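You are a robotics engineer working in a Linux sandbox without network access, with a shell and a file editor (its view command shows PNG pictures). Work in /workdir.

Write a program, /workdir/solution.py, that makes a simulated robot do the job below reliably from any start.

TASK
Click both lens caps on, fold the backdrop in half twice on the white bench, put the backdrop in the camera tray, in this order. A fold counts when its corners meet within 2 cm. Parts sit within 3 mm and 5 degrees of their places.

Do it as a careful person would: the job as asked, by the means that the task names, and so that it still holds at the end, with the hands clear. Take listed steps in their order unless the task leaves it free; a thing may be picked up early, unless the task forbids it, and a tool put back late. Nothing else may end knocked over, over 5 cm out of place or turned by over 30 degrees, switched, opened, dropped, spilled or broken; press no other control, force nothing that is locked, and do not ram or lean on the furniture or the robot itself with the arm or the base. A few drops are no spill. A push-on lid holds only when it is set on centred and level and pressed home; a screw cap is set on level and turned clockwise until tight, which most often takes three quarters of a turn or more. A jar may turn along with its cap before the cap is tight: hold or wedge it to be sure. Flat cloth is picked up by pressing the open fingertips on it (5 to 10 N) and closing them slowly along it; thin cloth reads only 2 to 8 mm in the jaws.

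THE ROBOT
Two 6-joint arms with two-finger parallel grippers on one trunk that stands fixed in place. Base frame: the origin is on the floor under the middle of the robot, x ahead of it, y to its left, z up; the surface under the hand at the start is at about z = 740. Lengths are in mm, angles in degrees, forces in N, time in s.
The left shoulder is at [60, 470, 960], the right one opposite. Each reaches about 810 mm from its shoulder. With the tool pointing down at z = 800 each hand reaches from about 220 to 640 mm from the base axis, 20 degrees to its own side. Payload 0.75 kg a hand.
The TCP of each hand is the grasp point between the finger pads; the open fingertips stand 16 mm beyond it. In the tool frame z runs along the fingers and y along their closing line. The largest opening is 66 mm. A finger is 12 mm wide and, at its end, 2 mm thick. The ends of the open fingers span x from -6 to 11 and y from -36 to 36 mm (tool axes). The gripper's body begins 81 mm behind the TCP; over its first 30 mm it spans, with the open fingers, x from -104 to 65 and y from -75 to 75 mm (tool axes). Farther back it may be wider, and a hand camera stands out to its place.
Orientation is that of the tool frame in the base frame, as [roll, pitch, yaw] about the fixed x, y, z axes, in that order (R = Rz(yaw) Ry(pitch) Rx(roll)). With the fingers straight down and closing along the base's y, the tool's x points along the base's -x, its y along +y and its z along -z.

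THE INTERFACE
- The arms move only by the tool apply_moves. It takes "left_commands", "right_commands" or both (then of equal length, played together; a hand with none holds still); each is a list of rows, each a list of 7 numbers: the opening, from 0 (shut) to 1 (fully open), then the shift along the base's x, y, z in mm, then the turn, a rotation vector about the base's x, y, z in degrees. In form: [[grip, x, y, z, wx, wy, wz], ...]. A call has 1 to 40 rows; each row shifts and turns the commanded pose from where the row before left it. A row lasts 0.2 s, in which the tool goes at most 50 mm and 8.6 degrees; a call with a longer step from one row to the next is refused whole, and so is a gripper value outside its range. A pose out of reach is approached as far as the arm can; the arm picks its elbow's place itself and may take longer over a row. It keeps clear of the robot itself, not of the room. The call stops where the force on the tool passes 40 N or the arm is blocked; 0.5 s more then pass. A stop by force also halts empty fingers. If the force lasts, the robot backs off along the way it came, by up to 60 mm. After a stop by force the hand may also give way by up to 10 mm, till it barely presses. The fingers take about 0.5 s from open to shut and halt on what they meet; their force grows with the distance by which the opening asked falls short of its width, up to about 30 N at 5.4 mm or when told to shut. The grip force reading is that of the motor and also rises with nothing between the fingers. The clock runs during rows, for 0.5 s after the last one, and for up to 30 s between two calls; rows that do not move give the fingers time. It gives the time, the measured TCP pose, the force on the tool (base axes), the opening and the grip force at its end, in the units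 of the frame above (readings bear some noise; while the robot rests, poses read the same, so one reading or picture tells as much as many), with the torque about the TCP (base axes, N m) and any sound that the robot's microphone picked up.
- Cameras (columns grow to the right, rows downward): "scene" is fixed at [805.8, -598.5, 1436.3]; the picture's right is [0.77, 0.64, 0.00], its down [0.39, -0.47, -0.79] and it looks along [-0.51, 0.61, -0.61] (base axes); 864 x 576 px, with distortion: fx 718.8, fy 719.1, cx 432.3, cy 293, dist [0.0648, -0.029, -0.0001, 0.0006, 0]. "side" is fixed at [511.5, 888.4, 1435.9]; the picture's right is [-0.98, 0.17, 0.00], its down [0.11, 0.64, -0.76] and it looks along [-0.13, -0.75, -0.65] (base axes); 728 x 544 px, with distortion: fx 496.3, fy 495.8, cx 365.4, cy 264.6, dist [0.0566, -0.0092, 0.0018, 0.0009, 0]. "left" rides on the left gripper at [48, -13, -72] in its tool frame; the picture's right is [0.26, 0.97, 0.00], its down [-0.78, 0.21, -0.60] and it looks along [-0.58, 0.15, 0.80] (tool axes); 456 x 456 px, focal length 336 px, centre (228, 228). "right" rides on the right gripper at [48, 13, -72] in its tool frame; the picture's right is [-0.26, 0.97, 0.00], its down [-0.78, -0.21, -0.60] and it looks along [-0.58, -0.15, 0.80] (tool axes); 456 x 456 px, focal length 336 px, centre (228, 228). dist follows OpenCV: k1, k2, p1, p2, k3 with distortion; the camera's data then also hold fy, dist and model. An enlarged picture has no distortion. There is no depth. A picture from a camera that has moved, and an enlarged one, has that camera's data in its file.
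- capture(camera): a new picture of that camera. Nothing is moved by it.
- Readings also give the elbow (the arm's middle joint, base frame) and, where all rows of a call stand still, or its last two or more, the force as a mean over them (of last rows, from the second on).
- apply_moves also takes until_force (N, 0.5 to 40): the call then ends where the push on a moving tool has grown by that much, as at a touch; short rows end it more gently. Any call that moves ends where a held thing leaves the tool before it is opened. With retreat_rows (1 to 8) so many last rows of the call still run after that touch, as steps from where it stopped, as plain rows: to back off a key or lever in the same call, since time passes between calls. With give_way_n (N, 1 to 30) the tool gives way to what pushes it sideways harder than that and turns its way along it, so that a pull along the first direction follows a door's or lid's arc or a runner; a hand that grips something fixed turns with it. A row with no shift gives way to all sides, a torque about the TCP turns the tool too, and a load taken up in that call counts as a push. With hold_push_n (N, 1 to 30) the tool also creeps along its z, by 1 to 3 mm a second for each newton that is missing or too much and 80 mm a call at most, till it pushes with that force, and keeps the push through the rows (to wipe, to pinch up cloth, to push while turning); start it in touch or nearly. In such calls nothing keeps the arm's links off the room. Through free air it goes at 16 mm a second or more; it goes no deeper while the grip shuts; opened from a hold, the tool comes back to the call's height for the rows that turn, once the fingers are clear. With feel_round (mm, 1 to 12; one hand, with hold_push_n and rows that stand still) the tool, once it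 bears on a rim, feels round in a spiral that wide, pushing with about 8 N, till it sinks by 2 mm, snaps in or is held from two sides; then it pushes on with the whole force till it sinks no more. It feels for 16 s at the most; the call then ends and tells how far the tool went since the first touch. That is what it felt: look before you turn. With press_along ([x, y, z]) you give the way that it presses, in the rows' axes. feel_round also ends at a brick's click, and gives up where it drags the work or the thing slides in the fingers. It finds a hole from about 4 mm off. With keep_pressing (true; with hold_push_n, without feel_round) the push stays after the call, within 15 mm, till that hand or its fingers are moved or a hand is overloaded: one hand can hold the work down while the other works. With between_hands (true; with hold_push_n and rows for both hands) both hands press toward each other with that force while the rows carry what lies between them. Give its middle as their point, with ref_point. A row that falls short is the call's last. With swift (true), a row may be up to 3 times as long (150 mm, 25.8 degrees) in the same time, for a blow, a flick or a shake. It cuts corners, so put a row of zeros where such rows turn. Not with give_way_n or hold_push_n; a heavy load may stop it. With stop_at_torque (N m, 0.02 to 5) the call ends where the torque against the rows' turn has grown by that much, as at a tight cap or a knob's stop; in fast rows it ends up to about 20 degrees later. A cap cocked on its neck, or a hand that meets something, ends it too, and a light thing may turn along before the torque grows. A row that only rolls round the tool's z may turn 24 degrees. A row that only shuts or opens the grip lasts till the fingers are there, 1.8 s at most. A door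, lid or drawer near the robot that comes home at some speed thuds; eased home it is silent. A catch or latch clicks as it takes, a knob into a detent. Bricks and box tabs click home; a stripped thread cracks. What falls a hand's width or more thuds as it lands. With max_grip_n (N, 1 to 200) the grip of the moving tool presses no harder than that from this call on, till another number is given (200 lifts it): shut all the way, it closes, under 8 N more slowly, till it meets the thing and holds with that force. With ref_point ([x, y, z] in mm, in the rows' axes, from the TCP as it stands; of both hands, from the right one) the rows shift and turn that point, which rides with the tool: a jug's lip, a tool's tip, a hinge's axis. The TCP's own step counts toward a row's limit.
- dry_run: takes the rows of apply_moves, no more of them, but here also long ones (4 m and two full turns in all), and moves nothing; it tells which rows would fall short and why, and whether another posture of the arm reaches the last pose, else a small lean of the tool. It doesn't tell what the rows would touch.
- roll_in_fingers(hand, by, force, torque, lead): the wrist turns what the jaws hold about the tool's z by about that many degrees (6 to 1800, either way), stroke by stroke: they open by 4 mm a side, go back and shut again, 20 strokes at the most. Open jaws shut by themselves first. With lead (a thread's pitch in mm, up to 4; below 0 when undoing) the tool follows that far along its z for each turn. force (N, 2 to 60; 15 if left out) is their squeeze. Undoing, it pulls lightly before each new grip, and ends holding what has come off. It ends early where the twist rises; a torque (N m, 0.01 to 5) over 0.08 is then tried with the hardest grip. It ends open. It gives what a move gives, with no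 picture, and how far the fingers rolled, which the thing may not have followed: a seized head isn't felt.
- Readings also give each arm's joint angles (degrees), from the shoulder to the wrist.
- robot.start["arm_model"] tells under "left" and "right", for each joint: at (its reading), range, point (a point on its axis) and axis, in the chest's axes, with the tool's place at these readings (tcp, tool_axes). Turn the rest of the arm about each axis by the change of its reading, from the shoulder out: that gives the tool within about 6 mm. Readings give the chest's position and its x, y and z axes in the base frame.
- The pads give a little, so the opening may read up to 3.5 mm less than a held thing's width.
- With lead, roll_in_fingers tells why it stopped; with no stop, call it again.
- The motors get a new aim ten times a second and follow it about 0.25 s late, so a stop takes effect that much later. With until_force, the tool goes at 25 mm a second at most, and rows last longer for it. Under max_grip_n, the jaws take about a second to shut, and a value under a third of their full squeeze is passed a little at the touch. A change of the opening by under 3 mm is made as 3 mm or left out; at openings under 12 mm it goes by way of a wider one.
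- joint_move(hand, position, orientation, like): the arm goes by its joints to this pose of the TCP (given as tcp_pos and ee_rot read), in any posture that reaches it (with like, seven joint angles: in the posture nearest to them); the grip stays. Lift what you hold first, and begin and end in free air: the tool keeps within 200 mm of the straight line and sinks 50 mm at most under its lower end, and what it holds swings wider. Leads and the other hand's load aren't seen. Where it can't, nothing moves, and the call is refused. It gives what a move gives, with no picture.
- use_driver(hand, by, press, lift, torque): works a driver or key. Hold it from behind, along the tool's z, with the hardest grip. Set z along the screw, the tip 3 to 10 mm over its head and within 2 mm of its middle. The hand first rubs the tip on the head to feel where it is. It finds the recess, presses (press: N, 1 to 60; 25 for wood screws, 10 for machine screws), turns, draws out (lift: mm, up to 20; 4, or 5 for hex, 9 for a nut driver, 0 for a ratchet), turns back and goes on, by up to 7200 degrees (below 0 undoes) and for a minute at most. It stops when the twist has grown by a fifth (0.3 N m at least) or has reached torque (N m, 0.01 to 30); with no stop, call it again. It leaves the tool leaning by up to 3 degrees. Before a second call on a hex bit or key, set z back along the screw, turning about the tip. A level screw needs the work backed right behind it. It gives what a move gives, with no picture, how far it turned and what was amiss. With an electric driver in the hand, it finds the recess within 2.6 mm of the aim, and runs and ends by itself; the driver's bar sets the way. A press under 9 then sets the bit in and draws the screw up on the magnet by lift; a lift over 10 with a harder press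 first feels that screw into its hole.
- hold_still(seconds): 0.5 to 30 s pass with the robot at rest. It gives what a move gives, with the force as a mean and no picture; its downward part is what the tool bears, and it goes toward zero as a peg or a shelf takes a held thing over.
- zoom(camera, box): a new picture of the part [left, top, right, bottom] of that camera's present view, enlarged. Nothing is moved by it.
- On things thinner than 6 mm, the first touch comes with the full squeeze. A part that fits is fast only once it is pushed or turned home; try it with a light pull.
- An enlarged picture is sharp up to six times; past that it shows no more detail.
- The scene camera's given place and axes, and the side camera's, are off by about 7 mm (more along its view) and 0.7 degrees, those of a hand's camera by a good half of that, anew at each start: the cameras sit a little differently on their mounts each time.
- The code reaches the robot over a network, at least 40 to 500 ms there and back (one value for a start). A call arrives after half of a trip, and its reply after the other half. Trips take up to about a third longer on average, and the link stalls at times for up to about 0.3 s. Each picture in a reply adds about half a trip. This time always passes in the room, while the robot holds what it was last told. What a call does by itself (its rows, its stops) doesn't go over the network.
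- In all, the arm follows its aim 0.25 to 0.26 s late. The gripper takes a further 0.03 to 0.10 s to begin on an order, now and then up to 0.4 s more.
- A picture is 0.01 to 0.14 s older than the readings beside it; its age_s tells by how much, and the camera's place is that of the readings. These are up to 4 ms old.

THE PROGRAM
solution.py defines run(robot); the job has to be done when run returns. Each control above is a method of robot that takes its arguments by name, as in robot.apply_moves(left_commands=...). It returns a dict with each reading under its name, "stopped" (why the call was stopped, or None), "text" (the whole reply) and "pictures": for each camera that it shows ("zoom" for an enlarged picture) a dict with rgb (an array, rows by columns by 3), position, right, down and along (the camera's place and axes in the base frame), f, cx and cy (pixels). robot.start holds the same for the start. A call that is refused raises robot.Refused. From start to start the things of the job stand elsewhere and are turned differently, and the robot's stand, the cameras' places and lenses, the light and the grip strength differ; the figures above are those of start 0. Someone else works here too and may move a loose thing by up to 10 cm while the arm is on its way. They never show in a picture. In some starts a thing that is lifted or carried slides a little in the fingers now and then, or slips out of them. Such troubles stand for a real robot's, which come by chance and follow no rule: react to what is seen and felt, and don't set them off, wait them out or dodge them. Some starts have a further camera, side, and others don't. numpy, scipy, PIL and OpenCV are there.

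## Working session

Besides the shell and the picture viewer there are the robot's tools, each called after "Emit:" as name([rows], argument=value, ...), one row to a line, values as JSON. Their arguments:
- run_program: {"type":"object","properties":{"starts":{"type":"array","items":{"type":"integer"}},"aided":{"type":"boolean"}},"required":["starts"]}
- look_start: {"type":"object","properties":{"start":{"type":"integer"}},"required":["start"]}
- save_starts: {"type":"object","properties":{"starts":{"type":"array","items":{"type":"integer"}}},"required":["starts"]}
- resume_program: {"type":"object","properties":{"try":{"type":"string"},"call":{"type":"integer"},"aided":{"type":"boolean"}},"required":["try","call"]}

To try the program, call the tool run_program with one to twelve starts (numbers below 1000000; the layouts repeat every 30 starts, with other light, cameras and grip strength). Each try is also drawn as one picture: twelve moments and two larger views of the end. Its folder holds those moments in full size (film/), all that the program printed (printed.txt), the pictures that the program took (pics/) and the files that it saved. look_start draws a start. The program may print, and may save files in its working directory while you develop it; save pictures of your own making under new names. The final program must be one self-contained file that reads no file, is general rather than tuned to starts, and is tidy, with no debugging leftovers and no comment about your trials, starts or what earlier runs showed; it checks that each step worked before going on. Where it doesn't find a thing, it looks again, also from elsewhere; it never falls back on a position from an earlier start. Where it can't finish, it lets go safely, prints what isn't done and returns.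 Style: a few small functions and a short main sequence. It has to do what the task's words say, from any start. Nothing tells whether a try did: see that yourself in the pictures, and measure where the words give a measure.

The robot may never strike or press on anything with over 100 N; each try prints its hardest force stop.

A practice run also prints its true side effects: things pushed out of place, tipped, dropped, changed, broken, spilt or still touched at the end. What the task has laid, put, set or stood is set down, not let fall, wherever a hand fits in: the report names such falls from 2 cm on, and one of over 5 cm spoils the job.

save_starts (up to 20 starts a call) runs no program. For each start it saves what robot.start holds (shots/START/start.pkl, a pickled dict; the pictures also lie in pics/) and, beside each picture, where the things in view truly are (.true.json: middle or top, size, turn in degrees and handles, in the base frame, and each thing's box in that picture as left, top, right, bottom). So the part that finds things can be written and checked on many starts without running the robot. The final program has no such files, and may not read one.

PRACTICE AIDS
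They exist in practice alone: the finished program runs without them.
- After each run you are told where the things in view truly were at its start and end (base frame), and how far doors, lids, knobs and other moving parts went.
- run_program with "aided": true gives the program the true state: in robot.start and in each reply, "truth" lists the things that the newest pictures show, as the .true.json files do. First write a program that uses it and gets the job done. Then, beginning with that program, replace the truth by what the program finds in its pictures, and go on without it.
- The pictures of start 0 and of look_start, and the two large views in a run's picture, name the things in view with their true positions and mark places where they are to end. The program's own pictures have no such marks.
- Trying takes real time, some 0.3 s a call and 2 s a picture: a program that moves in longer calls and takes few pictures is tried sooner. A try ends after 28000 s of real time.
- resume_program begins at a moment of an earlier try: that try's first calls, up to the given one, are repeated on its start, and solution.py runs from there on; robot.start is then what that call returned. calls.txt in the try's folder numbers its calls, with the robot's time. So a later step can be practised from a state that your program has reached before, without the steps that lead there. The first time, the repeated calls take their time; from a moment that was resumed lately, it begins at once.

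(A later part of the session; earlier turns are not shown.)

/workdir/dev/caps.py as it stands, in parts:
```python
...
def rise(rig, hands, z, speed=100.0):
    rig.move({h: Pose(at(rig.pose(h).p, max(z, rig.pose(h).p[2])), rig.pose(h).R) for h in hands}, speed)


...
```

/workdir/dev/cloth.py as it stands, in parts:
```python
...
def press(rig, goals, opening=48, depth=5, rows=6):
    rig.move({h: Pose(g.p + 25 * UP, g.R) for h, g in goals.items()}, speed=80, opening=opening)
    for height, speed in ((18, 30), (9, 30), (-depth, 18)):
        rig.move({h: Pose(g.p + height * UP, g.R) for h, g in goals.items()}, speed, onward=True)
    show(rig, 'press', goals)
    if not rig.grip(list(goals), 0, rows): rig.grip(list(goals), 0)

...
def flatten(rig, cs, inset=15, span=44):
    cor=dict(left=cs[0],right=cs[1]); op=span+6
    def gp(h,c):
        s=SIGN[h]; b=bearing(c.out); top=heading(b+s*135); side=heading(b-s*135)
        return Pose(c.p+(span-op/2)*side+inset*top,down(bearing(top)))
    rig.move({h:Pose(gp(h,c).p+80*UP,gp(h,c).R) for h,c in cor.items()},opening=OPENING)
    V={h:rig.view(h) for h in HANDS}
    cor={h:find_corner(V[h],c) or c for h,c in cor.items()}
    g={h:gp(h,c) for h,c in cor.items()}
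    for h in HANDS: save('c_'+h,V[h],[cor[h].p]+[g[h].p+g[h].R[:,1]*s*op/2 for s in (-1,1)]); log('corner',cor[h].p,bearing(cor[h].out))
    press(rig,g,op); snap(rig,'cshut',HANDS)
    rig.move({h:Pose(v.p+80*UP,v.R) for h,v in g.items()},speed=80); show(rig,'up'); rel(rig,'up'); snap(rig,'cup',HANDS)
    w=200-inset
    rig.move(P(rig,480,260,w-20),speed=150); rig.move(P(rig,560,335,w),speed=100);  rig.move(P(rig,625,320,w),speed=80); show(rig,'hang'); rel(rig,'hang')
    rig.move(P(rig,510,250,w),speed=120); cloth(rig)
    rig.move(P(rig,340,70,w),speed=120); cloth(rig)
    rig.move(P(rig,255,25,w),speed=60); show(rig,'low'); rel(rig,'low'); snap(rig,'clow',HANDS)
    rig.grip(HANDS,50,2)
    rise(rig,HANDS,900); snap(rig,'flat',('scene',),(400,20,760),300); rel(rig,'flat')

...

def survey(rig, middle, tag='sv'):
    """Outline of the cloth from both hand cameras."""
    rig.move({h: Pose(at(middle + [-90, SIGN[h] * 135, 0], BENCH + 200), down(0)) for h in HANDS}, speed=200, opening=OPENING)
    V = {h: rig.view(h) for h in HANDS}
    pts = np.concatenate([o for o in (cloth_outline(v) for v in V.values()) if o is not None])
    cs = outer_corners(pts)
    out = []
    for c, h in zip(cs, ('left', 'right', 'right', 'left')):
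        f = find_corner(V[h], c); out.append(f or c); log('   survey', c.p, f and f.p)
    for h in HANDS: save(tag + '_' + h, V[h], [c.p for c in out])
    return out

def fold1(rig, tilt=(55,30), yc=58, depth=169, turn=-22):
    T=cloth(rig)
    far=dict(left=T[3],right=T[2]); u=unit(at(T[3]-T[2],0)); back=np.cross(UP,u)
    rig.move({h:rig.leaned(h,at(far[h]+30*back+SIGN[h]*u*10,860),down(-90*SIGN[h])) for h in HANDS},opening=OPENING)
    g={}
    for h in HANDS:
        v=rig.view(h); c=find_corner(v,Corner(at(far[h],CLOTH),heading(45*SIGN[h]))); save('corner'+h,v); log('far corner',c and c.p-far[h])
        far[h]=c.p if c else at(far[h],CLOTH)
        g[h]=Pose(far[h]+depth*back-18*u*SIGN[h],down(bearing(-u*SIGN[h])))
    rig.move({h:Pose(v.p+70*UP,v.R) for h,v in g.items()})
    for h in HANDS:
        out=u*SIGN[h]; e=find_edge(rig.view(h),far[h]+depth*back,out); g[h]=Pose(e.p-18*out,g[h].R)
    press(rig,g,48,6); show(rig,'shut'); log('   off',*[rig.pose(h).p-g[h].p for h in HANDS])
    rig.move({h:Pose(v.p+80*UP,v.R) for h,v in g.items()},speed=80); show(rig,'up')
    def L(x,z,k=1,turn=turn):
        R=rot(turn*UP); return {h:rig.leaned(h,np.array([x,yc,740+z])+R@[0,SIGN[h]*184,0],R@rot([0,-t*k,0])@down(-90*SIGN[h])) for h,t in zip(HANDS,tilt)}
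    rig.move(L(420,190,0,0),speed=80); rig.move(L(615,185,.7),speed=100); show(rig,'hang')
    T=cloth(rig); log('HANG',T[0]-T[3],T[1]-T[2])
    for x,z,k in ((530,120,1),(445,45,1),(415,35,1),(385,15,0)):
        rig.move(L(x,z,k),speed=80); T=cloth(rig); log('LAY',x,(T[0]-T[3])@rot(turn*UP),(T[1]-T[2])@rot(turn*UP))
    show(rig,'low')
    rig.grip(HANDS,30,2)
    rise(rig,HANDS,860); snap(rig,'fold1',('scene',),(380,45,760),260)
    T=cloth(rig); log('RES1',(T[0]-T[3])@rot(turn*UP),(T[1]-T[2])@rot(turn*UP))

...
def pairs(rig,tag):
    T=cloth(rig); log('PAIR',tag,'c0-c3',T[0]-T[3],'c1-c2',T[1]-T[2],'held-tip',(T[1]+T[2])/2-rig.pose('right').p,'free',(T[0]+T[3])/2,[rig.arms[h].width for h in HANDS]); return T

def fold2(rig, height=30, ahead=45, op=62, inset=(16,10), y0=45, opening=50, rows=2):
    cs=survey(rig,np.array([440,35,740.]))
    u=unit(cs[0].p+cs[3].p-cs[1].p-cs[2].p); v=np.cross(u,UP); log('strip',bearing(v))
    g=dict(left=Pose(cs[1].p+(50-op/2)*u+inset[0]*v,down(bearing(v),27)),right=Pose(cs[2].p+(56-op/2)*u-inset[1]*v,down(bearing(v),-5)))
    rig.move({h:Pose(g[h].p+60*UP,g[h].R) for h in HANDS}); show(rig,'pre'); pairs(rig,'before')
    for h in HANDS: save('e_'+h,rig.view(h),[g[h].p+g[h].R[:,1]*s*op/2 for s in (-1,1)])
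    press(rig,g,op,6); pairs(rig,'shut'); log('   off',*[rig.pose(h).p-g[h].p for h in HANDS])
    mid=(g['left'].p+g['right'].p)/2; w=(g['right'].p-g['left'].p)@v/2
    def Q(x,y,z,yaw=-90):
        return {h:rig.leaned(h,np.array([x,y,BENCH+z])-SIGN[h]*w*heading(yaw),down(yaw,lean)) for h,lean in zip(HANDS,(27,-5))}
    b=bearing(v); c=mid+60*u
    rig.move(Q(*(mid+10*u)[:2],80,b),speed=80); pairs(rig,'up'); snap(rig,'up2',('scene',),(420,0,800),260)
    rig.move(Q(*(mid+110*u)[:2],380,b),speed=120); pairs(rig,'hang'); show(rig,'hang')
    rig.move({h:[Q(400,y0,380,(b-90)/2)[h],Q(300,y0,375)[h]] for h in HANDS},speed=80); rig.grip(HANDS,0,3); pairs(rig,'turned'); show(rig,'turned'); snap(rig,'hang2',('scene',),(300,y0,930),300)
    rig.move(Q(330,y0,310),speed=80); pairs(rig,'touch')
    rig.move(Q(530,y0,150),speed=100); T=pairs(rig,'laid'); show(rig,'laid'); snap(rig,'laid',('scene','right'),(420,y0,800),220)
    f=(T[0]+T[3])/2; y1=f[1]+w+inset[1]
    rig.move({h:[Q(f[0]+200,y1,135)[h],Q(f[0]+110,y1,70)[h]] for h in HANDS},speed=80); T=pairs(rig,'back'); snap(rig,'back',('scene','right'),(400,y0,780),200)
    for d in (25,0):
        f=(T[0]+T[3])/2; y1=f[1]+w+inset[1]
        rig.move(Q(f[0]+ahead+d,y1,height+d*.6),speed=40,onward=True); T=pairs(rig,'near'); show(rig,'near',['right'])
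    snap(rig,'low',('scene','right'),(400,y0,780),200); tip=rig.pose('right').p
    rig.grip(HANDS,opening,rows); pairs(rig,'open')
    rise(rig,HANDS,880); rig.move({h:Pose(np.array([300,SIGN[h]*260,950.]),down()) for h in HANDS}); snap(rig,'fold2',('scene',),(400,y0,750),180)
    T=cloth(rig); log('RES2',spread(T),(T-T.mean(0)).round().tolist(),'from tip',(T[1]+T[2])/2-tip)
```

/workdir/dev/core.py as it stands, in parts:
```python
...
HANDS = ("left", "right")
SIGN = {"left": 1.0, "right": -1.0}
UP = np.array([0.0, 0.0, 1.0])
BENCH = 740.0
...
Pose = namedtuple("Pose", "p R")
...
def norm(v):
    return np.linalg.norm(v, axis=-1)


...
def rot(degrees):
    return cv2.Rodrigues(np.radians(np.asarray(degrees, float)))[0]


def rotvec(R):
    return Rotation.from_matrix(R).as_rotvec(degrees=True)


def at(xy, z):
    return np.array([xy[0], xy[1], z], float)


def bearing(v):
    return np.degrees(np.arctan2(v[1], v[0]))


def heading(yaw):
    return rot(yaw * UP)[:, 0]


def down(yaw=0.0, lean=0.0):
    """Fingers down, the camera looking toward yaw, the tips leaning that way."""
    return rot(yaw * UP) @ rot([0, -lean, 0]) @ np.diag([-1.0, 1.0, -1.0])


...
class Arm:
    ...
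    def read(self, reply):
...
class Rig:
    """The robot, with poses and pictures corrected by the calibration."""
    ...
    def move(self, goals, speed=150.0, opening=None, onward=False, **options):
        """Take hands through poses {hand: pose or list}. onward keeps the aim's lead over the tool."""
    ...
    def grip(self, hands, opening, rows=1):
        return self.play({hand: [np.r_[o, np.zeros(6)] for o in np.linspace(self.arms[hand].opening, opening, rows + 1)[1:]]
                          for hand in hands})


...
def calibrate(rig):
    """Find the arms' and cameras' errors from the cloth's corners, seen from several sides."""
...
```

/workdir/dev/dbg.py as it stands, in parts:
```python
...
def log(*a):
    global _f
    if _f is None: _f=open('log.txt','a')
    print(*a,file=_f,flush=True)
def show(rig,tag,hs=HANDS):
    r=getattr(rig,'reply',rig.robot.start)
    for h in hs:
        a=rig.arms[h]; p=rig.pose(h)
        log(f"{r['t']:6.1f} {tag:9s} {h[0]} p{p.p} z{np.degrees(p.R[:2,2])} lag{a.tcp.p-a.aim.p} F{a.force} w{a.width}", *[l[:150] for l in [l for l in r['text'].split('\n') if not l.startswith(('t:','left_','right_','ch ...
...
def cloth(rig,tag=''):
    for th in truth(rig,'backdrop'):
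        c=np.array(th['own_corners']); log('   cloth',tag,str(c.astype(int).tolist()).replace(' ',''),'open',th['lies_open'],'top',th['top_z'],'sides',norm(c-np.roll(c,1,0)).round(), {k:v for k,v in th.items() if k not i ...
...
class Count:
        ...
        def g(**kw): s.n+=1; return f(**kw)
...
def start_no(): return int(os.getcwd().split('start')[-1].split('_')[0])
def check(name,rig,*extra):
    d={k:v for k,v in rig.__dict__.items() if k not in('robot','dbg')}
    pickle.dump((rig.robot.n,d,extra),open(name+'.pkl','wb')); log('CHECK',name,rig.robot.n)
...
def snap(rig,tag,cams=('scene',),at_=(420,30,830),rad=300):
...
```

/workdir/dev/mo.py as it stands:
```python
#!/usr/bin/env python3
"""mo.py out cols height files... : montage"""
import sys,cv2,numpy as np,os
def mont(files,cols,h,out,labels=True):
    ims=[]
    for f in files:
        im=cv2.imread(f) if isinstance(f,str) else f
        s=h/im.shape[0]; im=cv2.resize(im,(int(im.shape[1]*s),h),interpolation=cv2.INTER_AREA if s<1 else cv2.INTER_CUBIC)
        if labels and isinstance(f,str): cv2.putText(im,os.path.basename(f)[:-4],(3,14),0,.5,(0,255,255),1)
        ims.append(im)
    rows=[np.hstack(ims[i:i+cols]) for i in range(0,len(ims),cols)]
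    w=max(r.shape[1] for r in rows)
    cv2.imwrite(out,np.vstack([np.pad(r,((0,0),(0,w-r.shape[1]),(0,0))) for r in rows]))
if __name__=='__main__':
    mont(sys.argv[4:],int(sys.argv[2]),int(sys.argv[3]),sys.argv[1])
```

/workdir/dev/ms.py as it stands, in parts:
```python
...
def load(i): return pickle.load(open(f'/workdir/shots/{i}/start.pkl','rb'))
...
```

```bash
cd /workdir/runs; for s in 2 4 7 10; do echo == $s; head -1 019_start$s/log.txt; grep -E "^(RES|PAIR)|reach|stopped" 019_start$s/log.txt | cut -c1-150; done;  python3 ../dev/mo.py /tmp/m.png 5 330 019_start{2,4,7,10}/s*{up2,hang2,laid,low,fold2}_sc.png
```

```text
== 2
(30, 45)
  91.0 low       l p[469.7 233.1 770. ] z[ 32.6 -13.1] lag[0. 0. 0.] F[-2.7 -2.2 -5. ] w2.4 left hand out of reach, approached as far as the arm can: 
  91.0 low       r p[ 333.  -113.1  773.3] z[17.1 -6. ] lag[0. 0. 0.] F[ 5.7 10.8 -4.8] w2.4 left hand out of reach, approached as far as the arm can:
RES1 [-6.9  9.1 -2. ] [-16.2  26.9   0. ]
PAIR before c0-c3 [-3. 11. -2.] c1-c2 [-5. 31.  0.] held-tip [-18.9 -15.6 -72.7] free [597.5 198.5 742. ] [65.9, 65.9]
PAIR shut c0-c3 [-4. 12. -3.] c1-c2 [-26.   8.   0.] held-tip [-11.5  -7.8  -5.2] free [577.  189.  742.5] [5.1, 11.9]
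PAIR up c0-c3 [-4. 14. -3.] c1-c2 [-46.  -3. -66.] held-tip [-22.  -12.2 -38.1] free [580.  182.  742.5] [4.6, 11.6]
PAIR hang c0-c3 [-80.  23. -14.] c1-c2 [-136.   22.  -94.] held-tip [-68.7   5.  -52.5] free [471.  -64.5 748. ] [4.6, 11.6]
PAIR turned c0-c3 [-92.  36. -21.] c1-c2 [-100.   58.  -89.] held-tip [-52.8  22.1 -52.8] free [436.   -9.  751.5] [4.6, 11.6]
PAIR touch c0-c3 [-76.  28. -14.] c1-c2 [-90.  58. -87.] held-tip [-49.1  22.  -51.3] free [428.  -5. 748.] [4.6, 11.6]
PAIR laid c0-c3 [-65.  28.   0.] c1-c2 [-87.  61. -79.] held-tip [-47.1  23.3 -48. ] free [422.5  -4.  741. ] [4.6, 11.6]
 118.2 laid      l p[ 373.9   59.2 1102.4] z[ 21.2 -16.8] lag[0. 0. 0.] F[  7.3 -12.6   6. ] w4.6 left hand out of reach, approached as far as the arm
 118.2 laid      r p[ 456.6  -13.8 1094.5] z[20.5 24.4] lag[0. 0. 0.] F[12.  14.3  9.3] w11.6 left hand out of reach, approached as far as the arm can
PAIR back c0-c3 [-62.  29.   4.] c1-c2 [-83.  63. -76.] held-tip [-45.6  23.6 -46.6] free [422.   -4.5 743. ] [4.3, 11.6]
PAIR near c0-c3 [-61.  28.   3.] c1-c2 [-86.  66. -72.] held-tip [-46.7  25.  -45. ] free [421.5  -5.  742.5] [4.3, 11.6]
 121.3 near      r p[ 471.7  -12.  1069. ] z[21.6 25.4] lag[0. 0. 0.] F[11.3 11.2  5.5] w11.6 left hand out of reach, approached as far as the arm can
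PAIR near c0-c3 [-62.  25.   2.] c1-c2 [-87.  65. -71.] held-tip [-48.   25.1 -44.3] free [422.   -3.5 742. ] [4.3, 11.6]
 122.2 near      r p[ 471.5  -12.6 1063.8] z[21.4 25.1] lag[0. 0. 0.] F[8.2 8.1 4. ] w11.6 left hand out of reach, approached as far as the arm can: r
PAIR open c0-c3 [-61.  19.   1.] c1-c2 [-144.   95.   38.] held-tip [  -8.4    5.  -304. ] free [420.5  -3.5 741.5] [50.5, 49.7]
RES2 176.6 [[-52.0, 12.0, -9.0], [-51.0, 46.0, 28.0], [93.0, -50.0, -10.0], [9.0, -8.0, -10.0]] from tip [  -8.5    5.1 -303.8]
== 4
(40, 50)
  90.9 low       l p[602.7 223.1 848.3] z[ 40.  -16.1] lag[0. 0. 0.] F[  4.3 -10.7  -6.7] w2.8 left hand out of reach, approached as far as the arm ca
  90.9 low       r p[ 434.1 -110.2  834.6] z[23.7 -8.7] lag[0. 0. 0.] F[10.7 16.7 -3. ] w2.8 left hand out of reach, approached as far as the arm can:
RES1 [-1.7 12.3 -2. ] [-22.7  13.5 -12. ]
 102.1 pre       l p[443.6 -66.8 828. ] z[22.  -4.7] lag[0. 0. 0.] F[-3.5  8.7  3.3] w65.8 left hand out of reach, approached as far as the arm can: r
 102.1 pre       r p[ 542.3 -139.1  811. ] z[-4.7  0.2] lag[0. 0. 0.] F[-12.   -8.2   0.7] w65.8 left hand out of reach, approached as far as the arm 
PAIR before c0-c3 [ 3. 12. -2.] c1-c2 [-16.  21. -12.] held-tip [-20.3 -12.4 -61. ] free [670.5 212.  742. ] [65.8, 65.8]
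 108.0 press     l p[436.5 -88.4 761.5] z[23.8 -8.9] lag[0. 0. 0.] F[  5.8 -12.    0. ] w61.8 left hand out of reach, approached as far as the arm can
 108.0 press     r p[ 543.6 -140.3  748.1] z[-5.1  1.5] lag[0. 0. 0.] F[ 9.4  4.9 -0.2] w61.8 left hand out of reach, approached as far as the arm can
PAIR shut c0-c3 [ 3. 12. -2.] c1-c2 [-19.   6.  -5.] held-tip [-20.6  -3.2  -0.7] free [670.5 212.  742. ] [0.0, 0.0]
PAIR up c0-c3 [ 3. 12. -2.] c1-c2 [-18.  15.  -7.] held-tip [-24.1 -13.  -59.6] free [670.5 212.  742. ] [0.0, 0.0]
PAIR hang c0-c3 [ 3. 12. -2.] c1-c2 [-18.  15.  -7.] held-tip [ -36.   -32.1 -136.8] free [670.5 212.  742. ] [0.0, 0.0]
 128.5 hang      l p[451.2 -72.7 868.4] z[ 30.3 -17.5] lag[0. 0. 0.] F[  7.9 -16.2  -2.6] w0.0 right hand out of reach, approached as far as the arm c
 128.5 hang      r p[ 559.  -116.4  884.3] z[2.9 7.3] lag[0. 0. 0.] F[-12.3  -8.2  -0.7] w0.0 right hand out of reach, approached as far as the arm ca
PAIR turned c0-c3 [ 3. 12. -2.] c1-c2 [-18.  15.  -7.] held-tip [ 219.5 -141.6 -354.2] free [670.5 212.  742. ] [0.0, 0.0]
PAIR touch c0-c3 [ 3. 12. -2.] c1-c2 [-18.  15.  -7.] held-tip [ 195.3 -141.1 -310.1] free [670.5 212.  742. ] [0.0, 0.0]
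PAIR laid c0-c3 [ 3. 12. -2.] c1-c2 [-18.  15.  -7.] held-tip [   0.1 -139.8 -141.9] free [670.5 212.  742. ] [0.0, 0.0]
PAIR back c0-c3 [ 3. 12. -2.] c1-c2 [-18.  15.  -7.] held-tip [ -30.8 -160.7 -140.4] free [670.5 212.  742. ] [0.0, 0.0]
PAIR near c0-c3 [ 3. 12. -2.] c1-c2 [-18.  15.  -7.] held-tip [ -31.3 -160.1 -138.8] free [670.5 212.  742. ] [0.0, 0.0]
 144.9 near      r p[554.3  11.6 886.3] z[16.  19.6] lag[0. 0. 0.] F[1.8 1.9 2.7] w0.0 right hand out of reach, approached as far as the arm can: row 
PAIR near c0-c3 [ 3. 12. -2.] c1-c2 [-18.  15.  -7.] held-tip [ -31.6 -160.3 -139.1] free [670.5 212.  742. ] [0.0, 0.0]
 145.8 near      r p[554.6  11.8 886.6] z[16.  19.7] lag[0. 0. 0.] F[1.3 0.9 2.6] w0.0 right hand out of reach, approached as far as the arm can: row 
PAIR open c0-c3 [ 3. 12. -2.] c1-c2 [-18.  15.  -7.] held-tip [ -31.5 -159.3 -139.3] free [670.5 212.  742. ] [50.0, 50.0]
RES2 399.5 [[75.0, 186.0, -4.0], [-83.0, -173.0, -1.0], [-65.0, -188.0, 6.0], [72.0, 174.0, -2.0]] from tip [ -31.6 -160.3 -139.1]
== 7
(22, 40)
 101.5 low       l p[466.1 219.1 757.8] z[ 28.1 -13.6] lag[0. 0. 0.] F[ 1.3 -2.9 -3.6] w2.5 left hand out of reach, approached as far as the arm can: 
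 101.5 low       r p[ 328.3 -114.7  756.7] z[12.4 -6.5] lag[0. 0. 0.] F[ 4.9  8.8 -6.4] w2.4 left hand out of reach, approached as far as the arm can:
RES1 [-1.9 10.  -3. ] [-32.8  33.1   0. ]
PAIR before c0-c3 [ 2. 10. -3.] c1-c2 [-18.  43.   0.] held-tip [-47.2  -8.3 -75.3] free [610.  184.  742.5] [66.0, 66.0]
PAIR shut c0-c3 [ 1. 10. -3.] c1-c2 [-21.  42.   0.] held-tip [-38.3 -10.4  -2.5] free [597.5 182.  742.5] [0.0, 0.0]
PAIR up c0-c3 [ 1. 10. -3.] c1-c2 [-21.  42.   0.] held-tip [-36.1 -13.6 -60.1] free [597.5 182.  742.5] [0.0, 0.0]
PAIR hang c0-c3 [ 1. 10. -3.] c1-c2 [-21.  42.   0.] held-tip [ -79.2 -115.9 -357.4] free [597.5 182.  742.5] [0.0, 0.0]
PAIR turned c0-c3 [ 1. 10. -3.] c1-c2 [-21.  42.   0.] held-tip [ -14.6 -149.3 -362.6] free [597.5 182.  742.5] [0.0, 0.0]
PAIR touch c0-c3 [ 1. 10. -3.] c1-c2 [-21.  42.   0.] held-tip [  13.6 -145.5 -353.8] free [597.5 182.  742.5] [0.0, 0.0]
PAIR laid c0-c3 [ 1. 10. -3.] c1-c2 [-21.  42.   0.] held-tip [  12.9 -144.7 -346.5] free [597.5 182.  742.5] [0.0, 0.0]
 133.9 laid      l p[ 353.6   80.3 1110.3] z[ 18.7 -19.7] lag[0. 0. 0.] F[  7.1 -10.2   6.3] w0.0 left hand out of reach, approached as far as the arm
 133.9 laid      r p[ 443.6  -28.3 1087.5] z[18.3 22.7] lag[0. 0. 0.] F[ 9.8 10.6  5.7] w0.0 left hand out of reach, approached as far as the arm can:
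PAIR back c0-c3 [ 1. 10. -3.] c1-c2 [-21.  42.   0.] held-tip [   6.8 -146.9 -353.7] free [597.5 182.  742.5] [0.0, 0.0]
PAIR near c0-c3 [ 1. 10. -3.] c1-c2 [-21.  42.   0.] held-tip [   3.4 -150.  -348.7] free [597.5 182.  742.5] [0.0, 0.0]
 138.0 near      r p[ 453.1  -23.  1089.7] z[18.6 22.7] lag[0. 0. 0.] F[-11.1 -11.9  -8.4] w0.0 left hand out of reach, approached as far as the arm c
PAIR near c0-c3 [ 1. 10. -3.] c1-c2 [-21.  42.   0.] held-tip [   0.1 -153.4 -344. ] free [597.5 182.  742.5] [0.0, 0.0]
 139.2 near      r p[ 456.4  -19.6 1085. ] z[18.4 22.5] lag[0. 0. 0.] F[-11.1 -11.9  -7.4] w0.0 left hand out of reach, approached as far as the arm c
PAIR open c0-c3 [ 1. 10. -3.] c1-c2 [-21.  42.   0.] held-tip [  -0.3 -154.4 -344.9] free [597.5 182.  742.5] [50.0, 50.0]
RES2 402.9 [[71.0, 182.0, -1.0], [-81.0, -156.0, -1.0], [-60.0, -198.0, -1.0], [70.0, 172.0, 2.0]] from tip [   0.1 -153.4 -344. ]
== 10
(50, 55)
 114.6 low       l p[458.  229.5 756.2] z[ 29.7 -12.1] lag[0. 0. 0.] F[-1.8 -5.7 -4.6] w2.3 left hand out of reach, approached as far as the arm can: 
 114.6 low       r p[ 326.5 -116.8  759.1] z[14.4 -7.4] lag[0. 0. 0.] F[ 2.9  7.5 -5.6] w2.3 left hand out of reach, approached as far as the arm can:
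RES1 [-3.9 12.4 -2. ] [-18.1  26.1   2. ]
PAIR before c0-c3 [ 1. 13. -2.] c1-c2 [-7. 31.  2.] held-tip [-10.4 -21.6 -72.3] free [596.5 200.5 742. ] [66.0, 66.0]
PAIR shut c0-c3 [ 1. 12. -2.] c1-c2 [-12.   8.  15.] held-tip [-4.4 -5.8  5.7] free [584.5 185.  742. ] [5.1, 10.3]
PAIR up c0-c3 [ 1. 13. -2.] c1-c2 [-19.   6.  11.] held-tip [-7.  -1.6  4.9] free [587.5 177.5 742. ] [3.8, 9.8]
PAIR hang c0-c3 [-152.   45.  -20.] c1-c2 [-128.   12.  -91.] held-tip [-64.8   0.6 -45. ] free [427.   -3.5 751. ] [3.8, 10.1]
PAIR turned c0-c3 [-80.  48. -21.] c1-c2 [-107.   63.  -86.] held-tip [-53.4  26.8 -42.1] free [404.   34.  751.5] [3.8, 9.9]
PAIR touch c0-c3 [-63.  27. -11.] c1-c2 [-96.  61. -78.] held-tip [-47.6  26.4 -37.6] free [395.5  44.5 746.5] [3.8, 9.9]
PAIR laid c0-c3 [-53.  11.  -2.] c1-c2 [-97.  55. -67.] held-tip [-48.7  23.1 -32.4] free [390.5  52.5 742. ] [3.8, 9.9]
 149.7 laid      l p[ 369.2   71.2 1117.1] z[ 18.3 -17.6] lag[0. 0. 0.] F[  8.4 -12.4   7.8] w3.8 left hand out of reach, approached as far as the arm
 149.7 laid      r p[ 447.2   -7.6 1091.9] z[18.9 24.4] lag[0. 0. 0.] F[12.7 15.6  8.3] w9.9 left hand out of reach, approached as far as the arm can:
PAIR back c0-c3 [-57.  -1.   0.] c1-c2 [-107.   51.  -58.] held-tip [-52.8  20.8 -28. ] free [392.5  57.5 741. ] [3.8, 9.8]
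PAIR near c0-c3 [-57.  -4.   0.] c1-c2 [-107.   54.  -59.] held-tip [-53.8  22.5 -29.1] free [393.5  57.  741. ] [3.8, 9.8]
 154.5 near      r p[ 454.3   -4.5 1078.6] z[19.3 25.4] lag[0. 0. 0.] F[11.1 11.8  6.9] w9.8 left hand out of reach, approached as far as the arm can:
PAIR near c0-c3 [-57.  -4.   2.] c1-c2 [-110.   57.  -54.] held-tip [-55.2  23.4 -26.4] free [392.5  57.  742. ] [3.8, 9.8]
 155.7 near      r p[ 455.2   -3.9 1071.4] z[19.5 25.3] lag[0. 0. 0.] F[12.3 13.7  8.2] w9.8 left hand out of reach, approached as far as the arm can:
PAIR open c0-c3 [-62.  -6.   2.] c1-c2 [-152.  -12.   33.] held-tip [ -10.2   47.  -304.3] free [390.  56. 742.] [49.8, 49.8]
RES2 162.2 [[-58.0, 4.0, -11.0], [-48.0, -12.0, 28.0], [104.0, -0.0, -4.0], [4.0, 10.0, -13.0]] from tip [ -10.2   46.9 -305.4]
```

View /tmp/m.png

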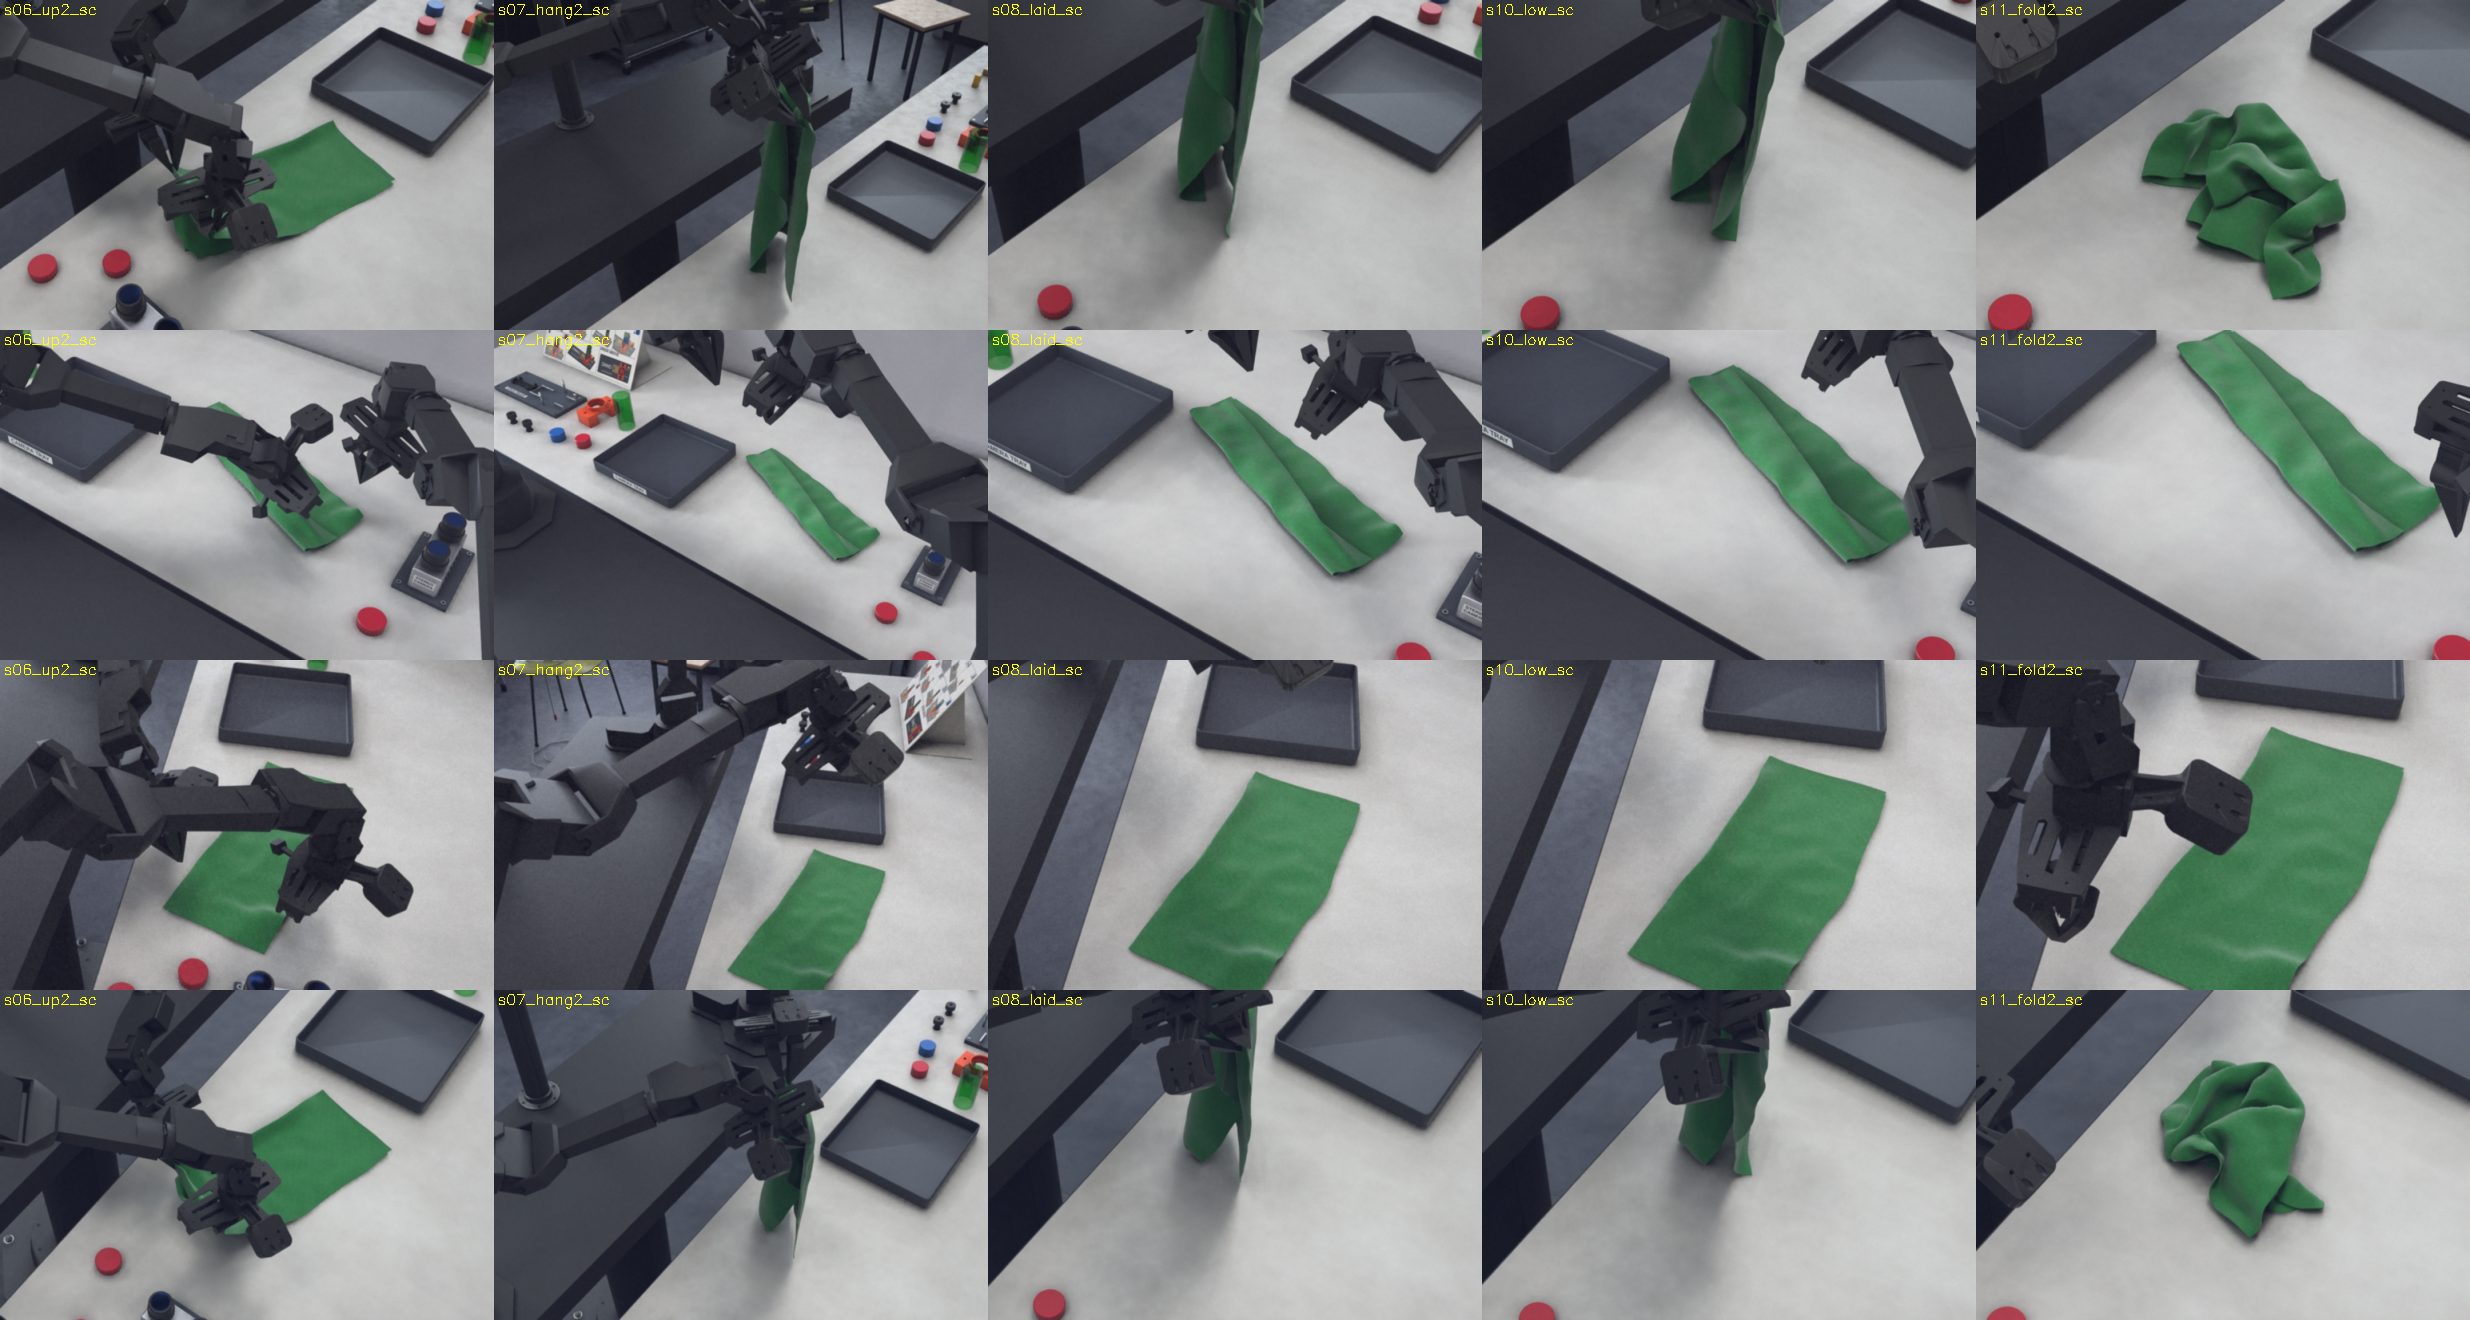

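```bash
cd /workdir/runs; for s in 2 7 10; do echo == $s; grep -E "^(HANG|LAY)" 019_start$s/log.txt | cut -c1-150; grep -B2 "^HANG" 019_start$s/log.txt | head -2| cut -c1-110; done; grep -h -o "out of reach.*" 019_start*/calls.txt 019_start*/log.txt | cut -c40-200 | sort | uniq | head -5; python3 - <<'E'
import pickle
S=pickle.load(open('/workdir/shots/0/start.pkl','rb'))
print(S['arm_model']['left'])
E
python3 ../dev/mo.py /tmp/m.png 4 400 019_start{2,7,10}/e_right.png 019_start2/s04*.png 019_start{2,7,10}/sv_right.png 019_start10/s04*.png
```

```text
== 2
HANG [-5. 13. -2.] [-23.  30.  -5.]
LAY 530 [-10.1   8.9  -1. ] [-25.3  25.4   0. ]
LAY 445 [-9.1  9.3 -1. ] [-23.1  25.2   0. ]
LAY 415 [-6.9  9.1 -2. ] [-19.4  26.7   0. ]
LAY 385 [-6.9  9.1 -2. ] [-15.9  25.9   0. ]
  84.3 hang      r p[ 538.9 -111.2  927.9] z[21.8 -4. ] lag[-5.9 -1.  -0.4] F[-13.6 -12.   -2.1] w2.4
   cloth  [[693,242,776],[532,-115,776],[555,-145,781],[698,229,778]] open 0.17 top 938.0 sides [ 14. 392.  38
== 7
HANG [-4. 10. -2.] [ 9. 21.  5.]
LAY 530 [-5.   9.8 -2. ] [-28.7  22.9   0. ]
LAY 445 [-4.7  8.9 -2. ] [-37.4  31.3   0. ]
LAY 415 [-2.8  9.6 -2. ] [-36.1  30.7   0. ]
LAY 385 [-1.9 10.  -3. ] [-33.7  32.8   0. ]
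  93.2 hang      r p[ 545.5 -107.5  929.7] z[23.5 -5.3] lag[-0.2  3.3  3.1] F[-12.4 -10.7  -2.4] w2.4
   cloth  [[718,231,767],[566,-122,785],[557,-143,780],[722,221,769]] open 0.14 top 939.0 sides [ 11. 385.  23
== 10
HANG [-3. 12. -3.] [-4. 23.  0.]
LAY 530 [-5.8 11.7 -2. ] [-22.5  15.7   3. ]
LAY 445 [-4.5 11.1 -3. ] [-18.7  24.8   2. ]
LAY 415 [-4.5 11.1 -3. ] [-19.   25.7   2. ]
LAY 385 [-3.6 11.5 -3. ] [-18.1  26.1   2. ]
 106.7 hang      r p[ 540.4 -114.1  924.4] z[22.  -2.8] lag[-5.4 -1.4  0.3] F[-13.9 -11.7  -1.9] w2.3
   cloth  [[698,249,776],[543,-109,779],[547,-132,779],[701,237,779]] open 0.1 top 938.0 sides [ 13. 390.  23.
arm can: row 1 (row 1: joint 4 at its end (1 is at the shoulder); short by 11.0 mm and 2.0 degrees)
arm can: row 1 (row 1: joint 4, 6 at its end (1 is at the shoulder); short by 17.0 mm and 3.0 degrees
arm can: row 1 (row 1: joint 4, 6 at its end (1 is at the shoulder); short by 18.0 mm and 3.0 degrees
arm can: row 1 (row 1: joint 4, 6 at its end (1 is at the shoulder); short by 4.0 mm and 1.0 degrees)
arm can: row 1 (row 1: joint 4, 6 at its end (1 is at the shoulder); short by 5.0 mm and 1.0 degrees)
{'at': [51.35, 14.3, 0.0, 80.53, -0.02, 86.03, 51.24], 'range': [[-175.0, 175.0], [-104.0, 70.0], [0.0, 0.0], [2.0, 178.0], [-175.0, 175.0], [-105.0, 126.0], [-175.0, 175.0]], 'point': [[60.0, 470.0, -48.0], [60.0, 470.0, 0.0], [60.0, 470.0, 0.0], [142.3, 367.1, 276.0], [266.8, 211.4, 259.1], [329.1, 133.6, 250.7], [328.1, 134.9, 146.0]], 'axis': [[0.0, 0.0, -1.0], [0.7809, 0.6246, 0.0], [0.0, 0.0, 0.0], [0.7809, 0.6246, 0.0], [-0.6224, 0.7781, 0.0843], [0.7809, 0.6246, 0.0004], [0.0091, -0.012, 0.9999]], 'slides': [False, False, False, False, False, False, False], 'tcp': [327.3, 136.0, 51.0], 'tool_axes': [[-1.0, 0.001, 0.0083], [0.0011, 0.9999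, 0.012], [-0.0083, 0.012, -0.9999]]}
```

View /tmp/m.png

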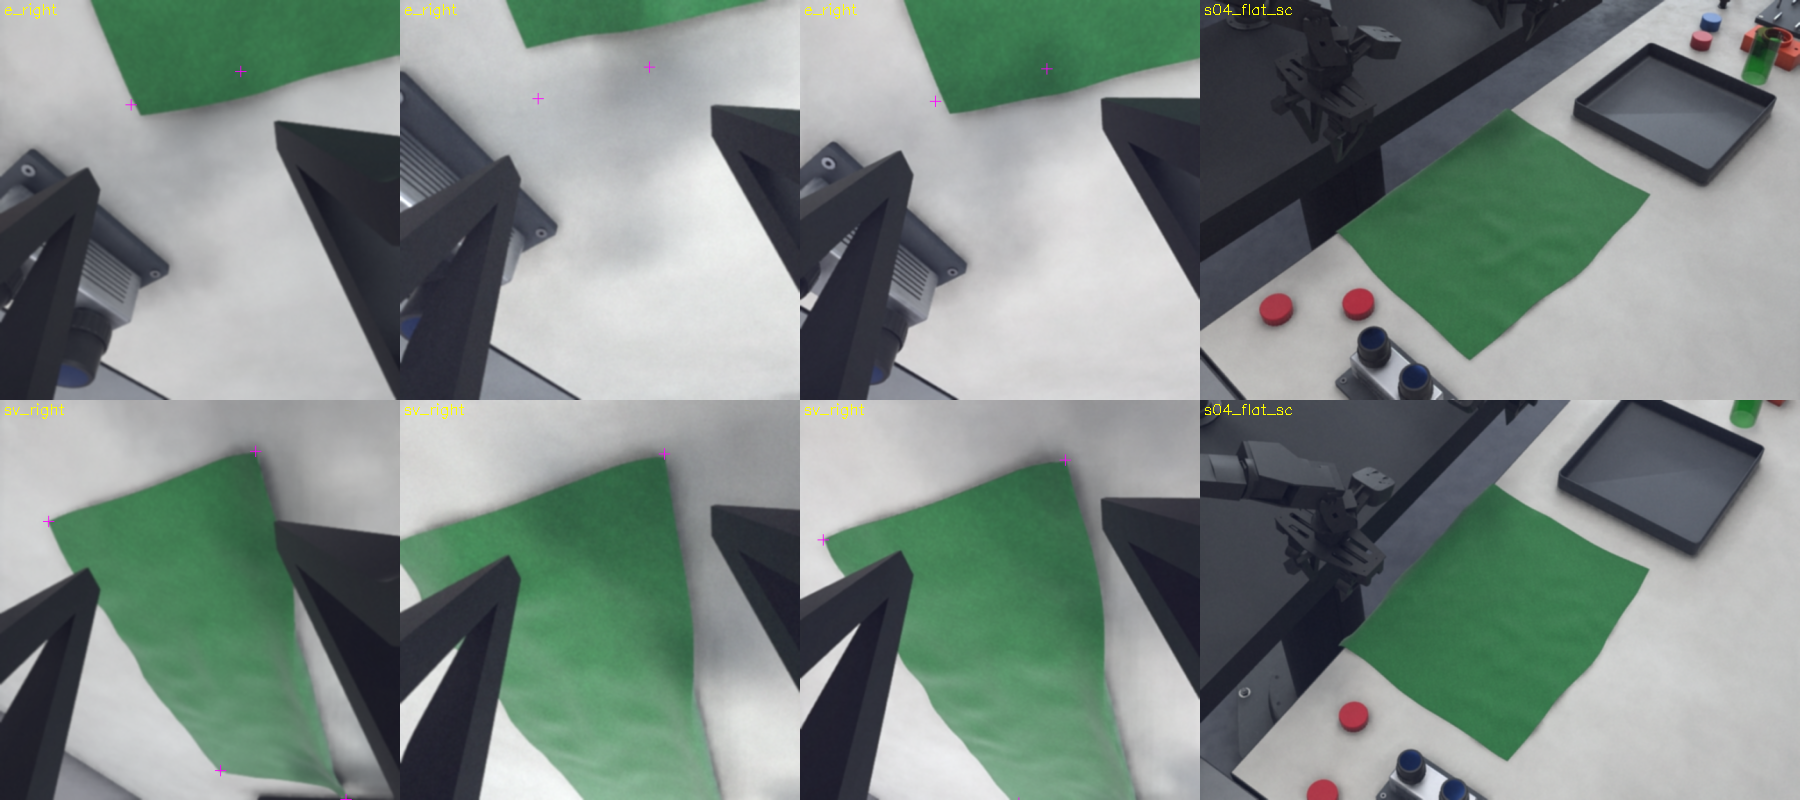

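```bash
cd /workdir
cat > dev/ik.py <<'E'
from core import *
def joints(hand,P):
    S=np.array([60,470*SIGN[hand],960.]); W=P.p-216*P.R[:,2]-P.R[:,0]*3; d=W-S; r=norm(d[:2]); D=norm(d); a,b=305.6,300
    if D>=a+b: return D,np.nan,np.nan,np.nan,np.nan
    az=bearing(d); el=np.degrees(np.arctan2(d[2],r)); fa=el-np.degrees(np.arccos((b*b+D*D-a*a)/(2*b*D))); ua=el+np.degrees(np.arccos((a*a+D*D-b*b)/(2*a*D)))
    F=rot(az*UP)@rot([0,-fa,0]); z=F.T@P.R[:,2]
    pitch=np.degrees(np.arccos(z[0])); roll=np.degrees(np.arctan2(z[1],-z[2]))
    G=F@rot([roll,0,0])@rot([0,pitch,0]); x=G.T@P.R[:,0]
    return D,90-ua,roll,pitch,np.degrees(np.arctan2(x[1],-x[2]))
class Fake:
    leaned=Rig.leaned
    def __init__(s):
        s.arms={h:type('A',(),dict(shoulder=np.array([60,470*SIGN[h],960.])))for h in HANDS}
def path(name,ways):
    for h in ways[0]:
        J=[]
        for a,b in zip(ways,ways[1:]):
            a,b=a[h],b[h]; w=rotvec(b.R@a.R.T)
            J+=[joints(h,Pose(a.p+(b.p-a.p)*k,rot(w*k)@a.R)) for k in np.linspace(0,1,12)]
        J=np.array(J); print(f'{name:8s}{h:6s}',*[f'{n} {np.nanmin(c):.0f}..{np.nanmax(c):.0f}' for n,c in zip(('dist','j2','roll','pitch','j6'),J.T)])
if __name__=='__main__':
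    rig=Fake(); print(np.round(joints('left',Pose(np.array([324,136,995.]),down()))))
    def L(xl,xr,z,tl,tr,yc=58,w=190):
        turn=-np.degrees(np.arcsin((xl-xr)/2/w)); R=rot(turn*UP); c=np.array([(xl+xr)/2,yc,740+z])
        return {h:rig.leaned(h,c+R@[0,SIGN[h]*w,0],R@rot([0,-t,0])@down(-90*SIGN[h])) for h,t in zip(HANDS,(tl,tr))}
    path('018',[L(400,400,190,0,0),L(570,570,185,27,15),L(480,480,120,55,30),L(400,400,45,55,30),L(370,370,35,55,30),L(310,310,15,0,0)])
    path('new',[L(420,420,190,0,0),L(660,650,170,40,25),L(600,590,135,50,30),L(490,480,45,55,30),L(460,440,35,55,30),L(445,400,25,10,10),L(440,305,15,0,0)])
    def Q(x,y,z,yaw=-90,w=70,leans=(27,-5)):
        return {h:rig.leaned(h,np.array([x,y,BENCH+z])-SIGN[h]*w*heading(yaw),down(yaw,lean)) for h,lean in zip(HANDS,leans)}
    path('lift',[Q(378,-135,0,-21),Q(380,-125,80,-21),Q(410,-30,380,-21),Q(380,30,380,-55),Q(300,45,375)])
    path('lay',[Q(300,45,375),Q(330,45,310),Q(530,45,150),Q(500,45,135),Q(410,45,70),Q(340,45,30)])
E
cd dev; python3 ik.py
```

```text
[496.  25.   0.  85. -51.]
018     left   dist 268..495 j2 24..41 roll 0..114 pitch 22..72 j6 -76..57
018     right  dist 396..572 j2 38..54 roll -49..0 pitch 34..79 j6 -51..9
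new     left   dist 316..524 j2 27..48 roll -0..126 pitch 18..73 j6 -71..79
new     right  dist 431..567 j2 41..58 roll -44..0 pitch 36..81 j6 -47..-2
lift    left   dist 497..570 j2 11..73 roll -18..27 pitch 53..80 j6 -66..43
lift    right  dist 504..571 j2 29..57 roll 2..7 pitch 58..90 j6 55..150
lay     left   dist 382..551 j2 11..53 roll -46..-18 pitch 28..79 j6 43..86
lay     right  dist 508..567 j2 29..59 roll 3..5 pitch 55..91 j6 129..150
```

```bash
cd /workdir; python3 - <<'E'
s=open('dev/cloth.py').read()
s=s.replace("def fold1(rig, tilt=(55,30), yc=58, depth=169, turn=-22):","def fold1(rig, w=190, inset=18, yc=58, depth=169):")
s=s.replace("g[h]=Pose(e.p-18*out,g[h].R)","g[h]=Pose(e.p-inset*out,g[h].R)")
a=s.index("    def L(x,z,k=1,turn=turn)"); b=s.index("    show(rig,'low')\n    rig.grip(HANDS,30,2)\n    rise(rig,HANDS,860); snap(rig,'fold1'")
s=s[:a]+'''    def L(xl,xr,z,tl,tr):
        R=rot(-np.degrees(np.arcsin((xl-xr)/2/w))*UP); c=np.array([(xl+xr)/2,yc,740+z])
        return {h:rig.leaned(h,c+R@[0,SIGN[h]*w,0],R@rot([0,-t,0])@down(-90*SIGN[h])) for h,t in zip(HANDS,(tl,tr))}
    rig.move(L(420,420,190,0,0),speed=80); rig.move(L(650,650,175,40,40),speed=100); rig.grip(HANDS,0,2); show(rig,'hang'); snap(rig,'hang1',('scene',),(650,58,850),260)
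    T=cloth(rig); log('HANG',T[0]-T[3],T[1]-T[2])
    for k in ((620,620,145,45,35),(570,570,120,50,30),(470,470,45,55,30),(450,440,35,55,30),(442,400,25,10,10),(440,305,15,0,0)):
        rig.move(L(*k),speed=80); turn=-np.degrees(np.arcsin((k[0]-k[1])/2/w)); T=cloth(rig); log('LAY',k,(T[0]-T[3])@rot(turn*UP),(T[1]-T[2])@rot(turn*UP))
'''+s[b:]
s=s.replace("rig.move({h: Pose(at(middle + [-90, SIGN[h] * 135, 0], BENCH + 200), down(0)) for h in HANDS}","rig.move({h: rig.leaned(h, at(middle + rot(yaw*UP) @ [-90, SIGN[h] * 165, 0], BENCH + 210), down(yaw)) for h in HANDS}").replace("def survey(rig, middle, tag='sv'):","def survey(rig, middle, yaw=0, tag='sv'):").replace("survey(rig,np.array([440,35,740.]))","survey(rig,np.array([440,30,740.]),-21)")
s=s.replace("    press(rig,g,op,6); pairs(rig,'shut')","    press(rig,g,op,7); pairs(rig,'shut'); snap(rig,'shut2',HANDS)")
open('dev/cloth.py','w').write(s)
E
cat > solution.py <<'E'
import sys; sys.path.insert(0,'/workdir/dev')
from dbg import *
from cloth import *
VAR={2:((190,18),(30,45)),4:((196,18),(40,50)),7:((198,10),(22,40)),10:((196,10),(50,55))}
def run(robot):
    var=VAR[start_no()]; log(var)
    rig=Rig(Count(robot)); cs=calibrate(rig)
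    flatten(rig,cs,9); check('flat',rig)
    fold1(rig,*var[0]); check('fold1',rig)
    fold2(rig,*var[1]); check('fold2',rig)
E
```

```text
(no output)
```

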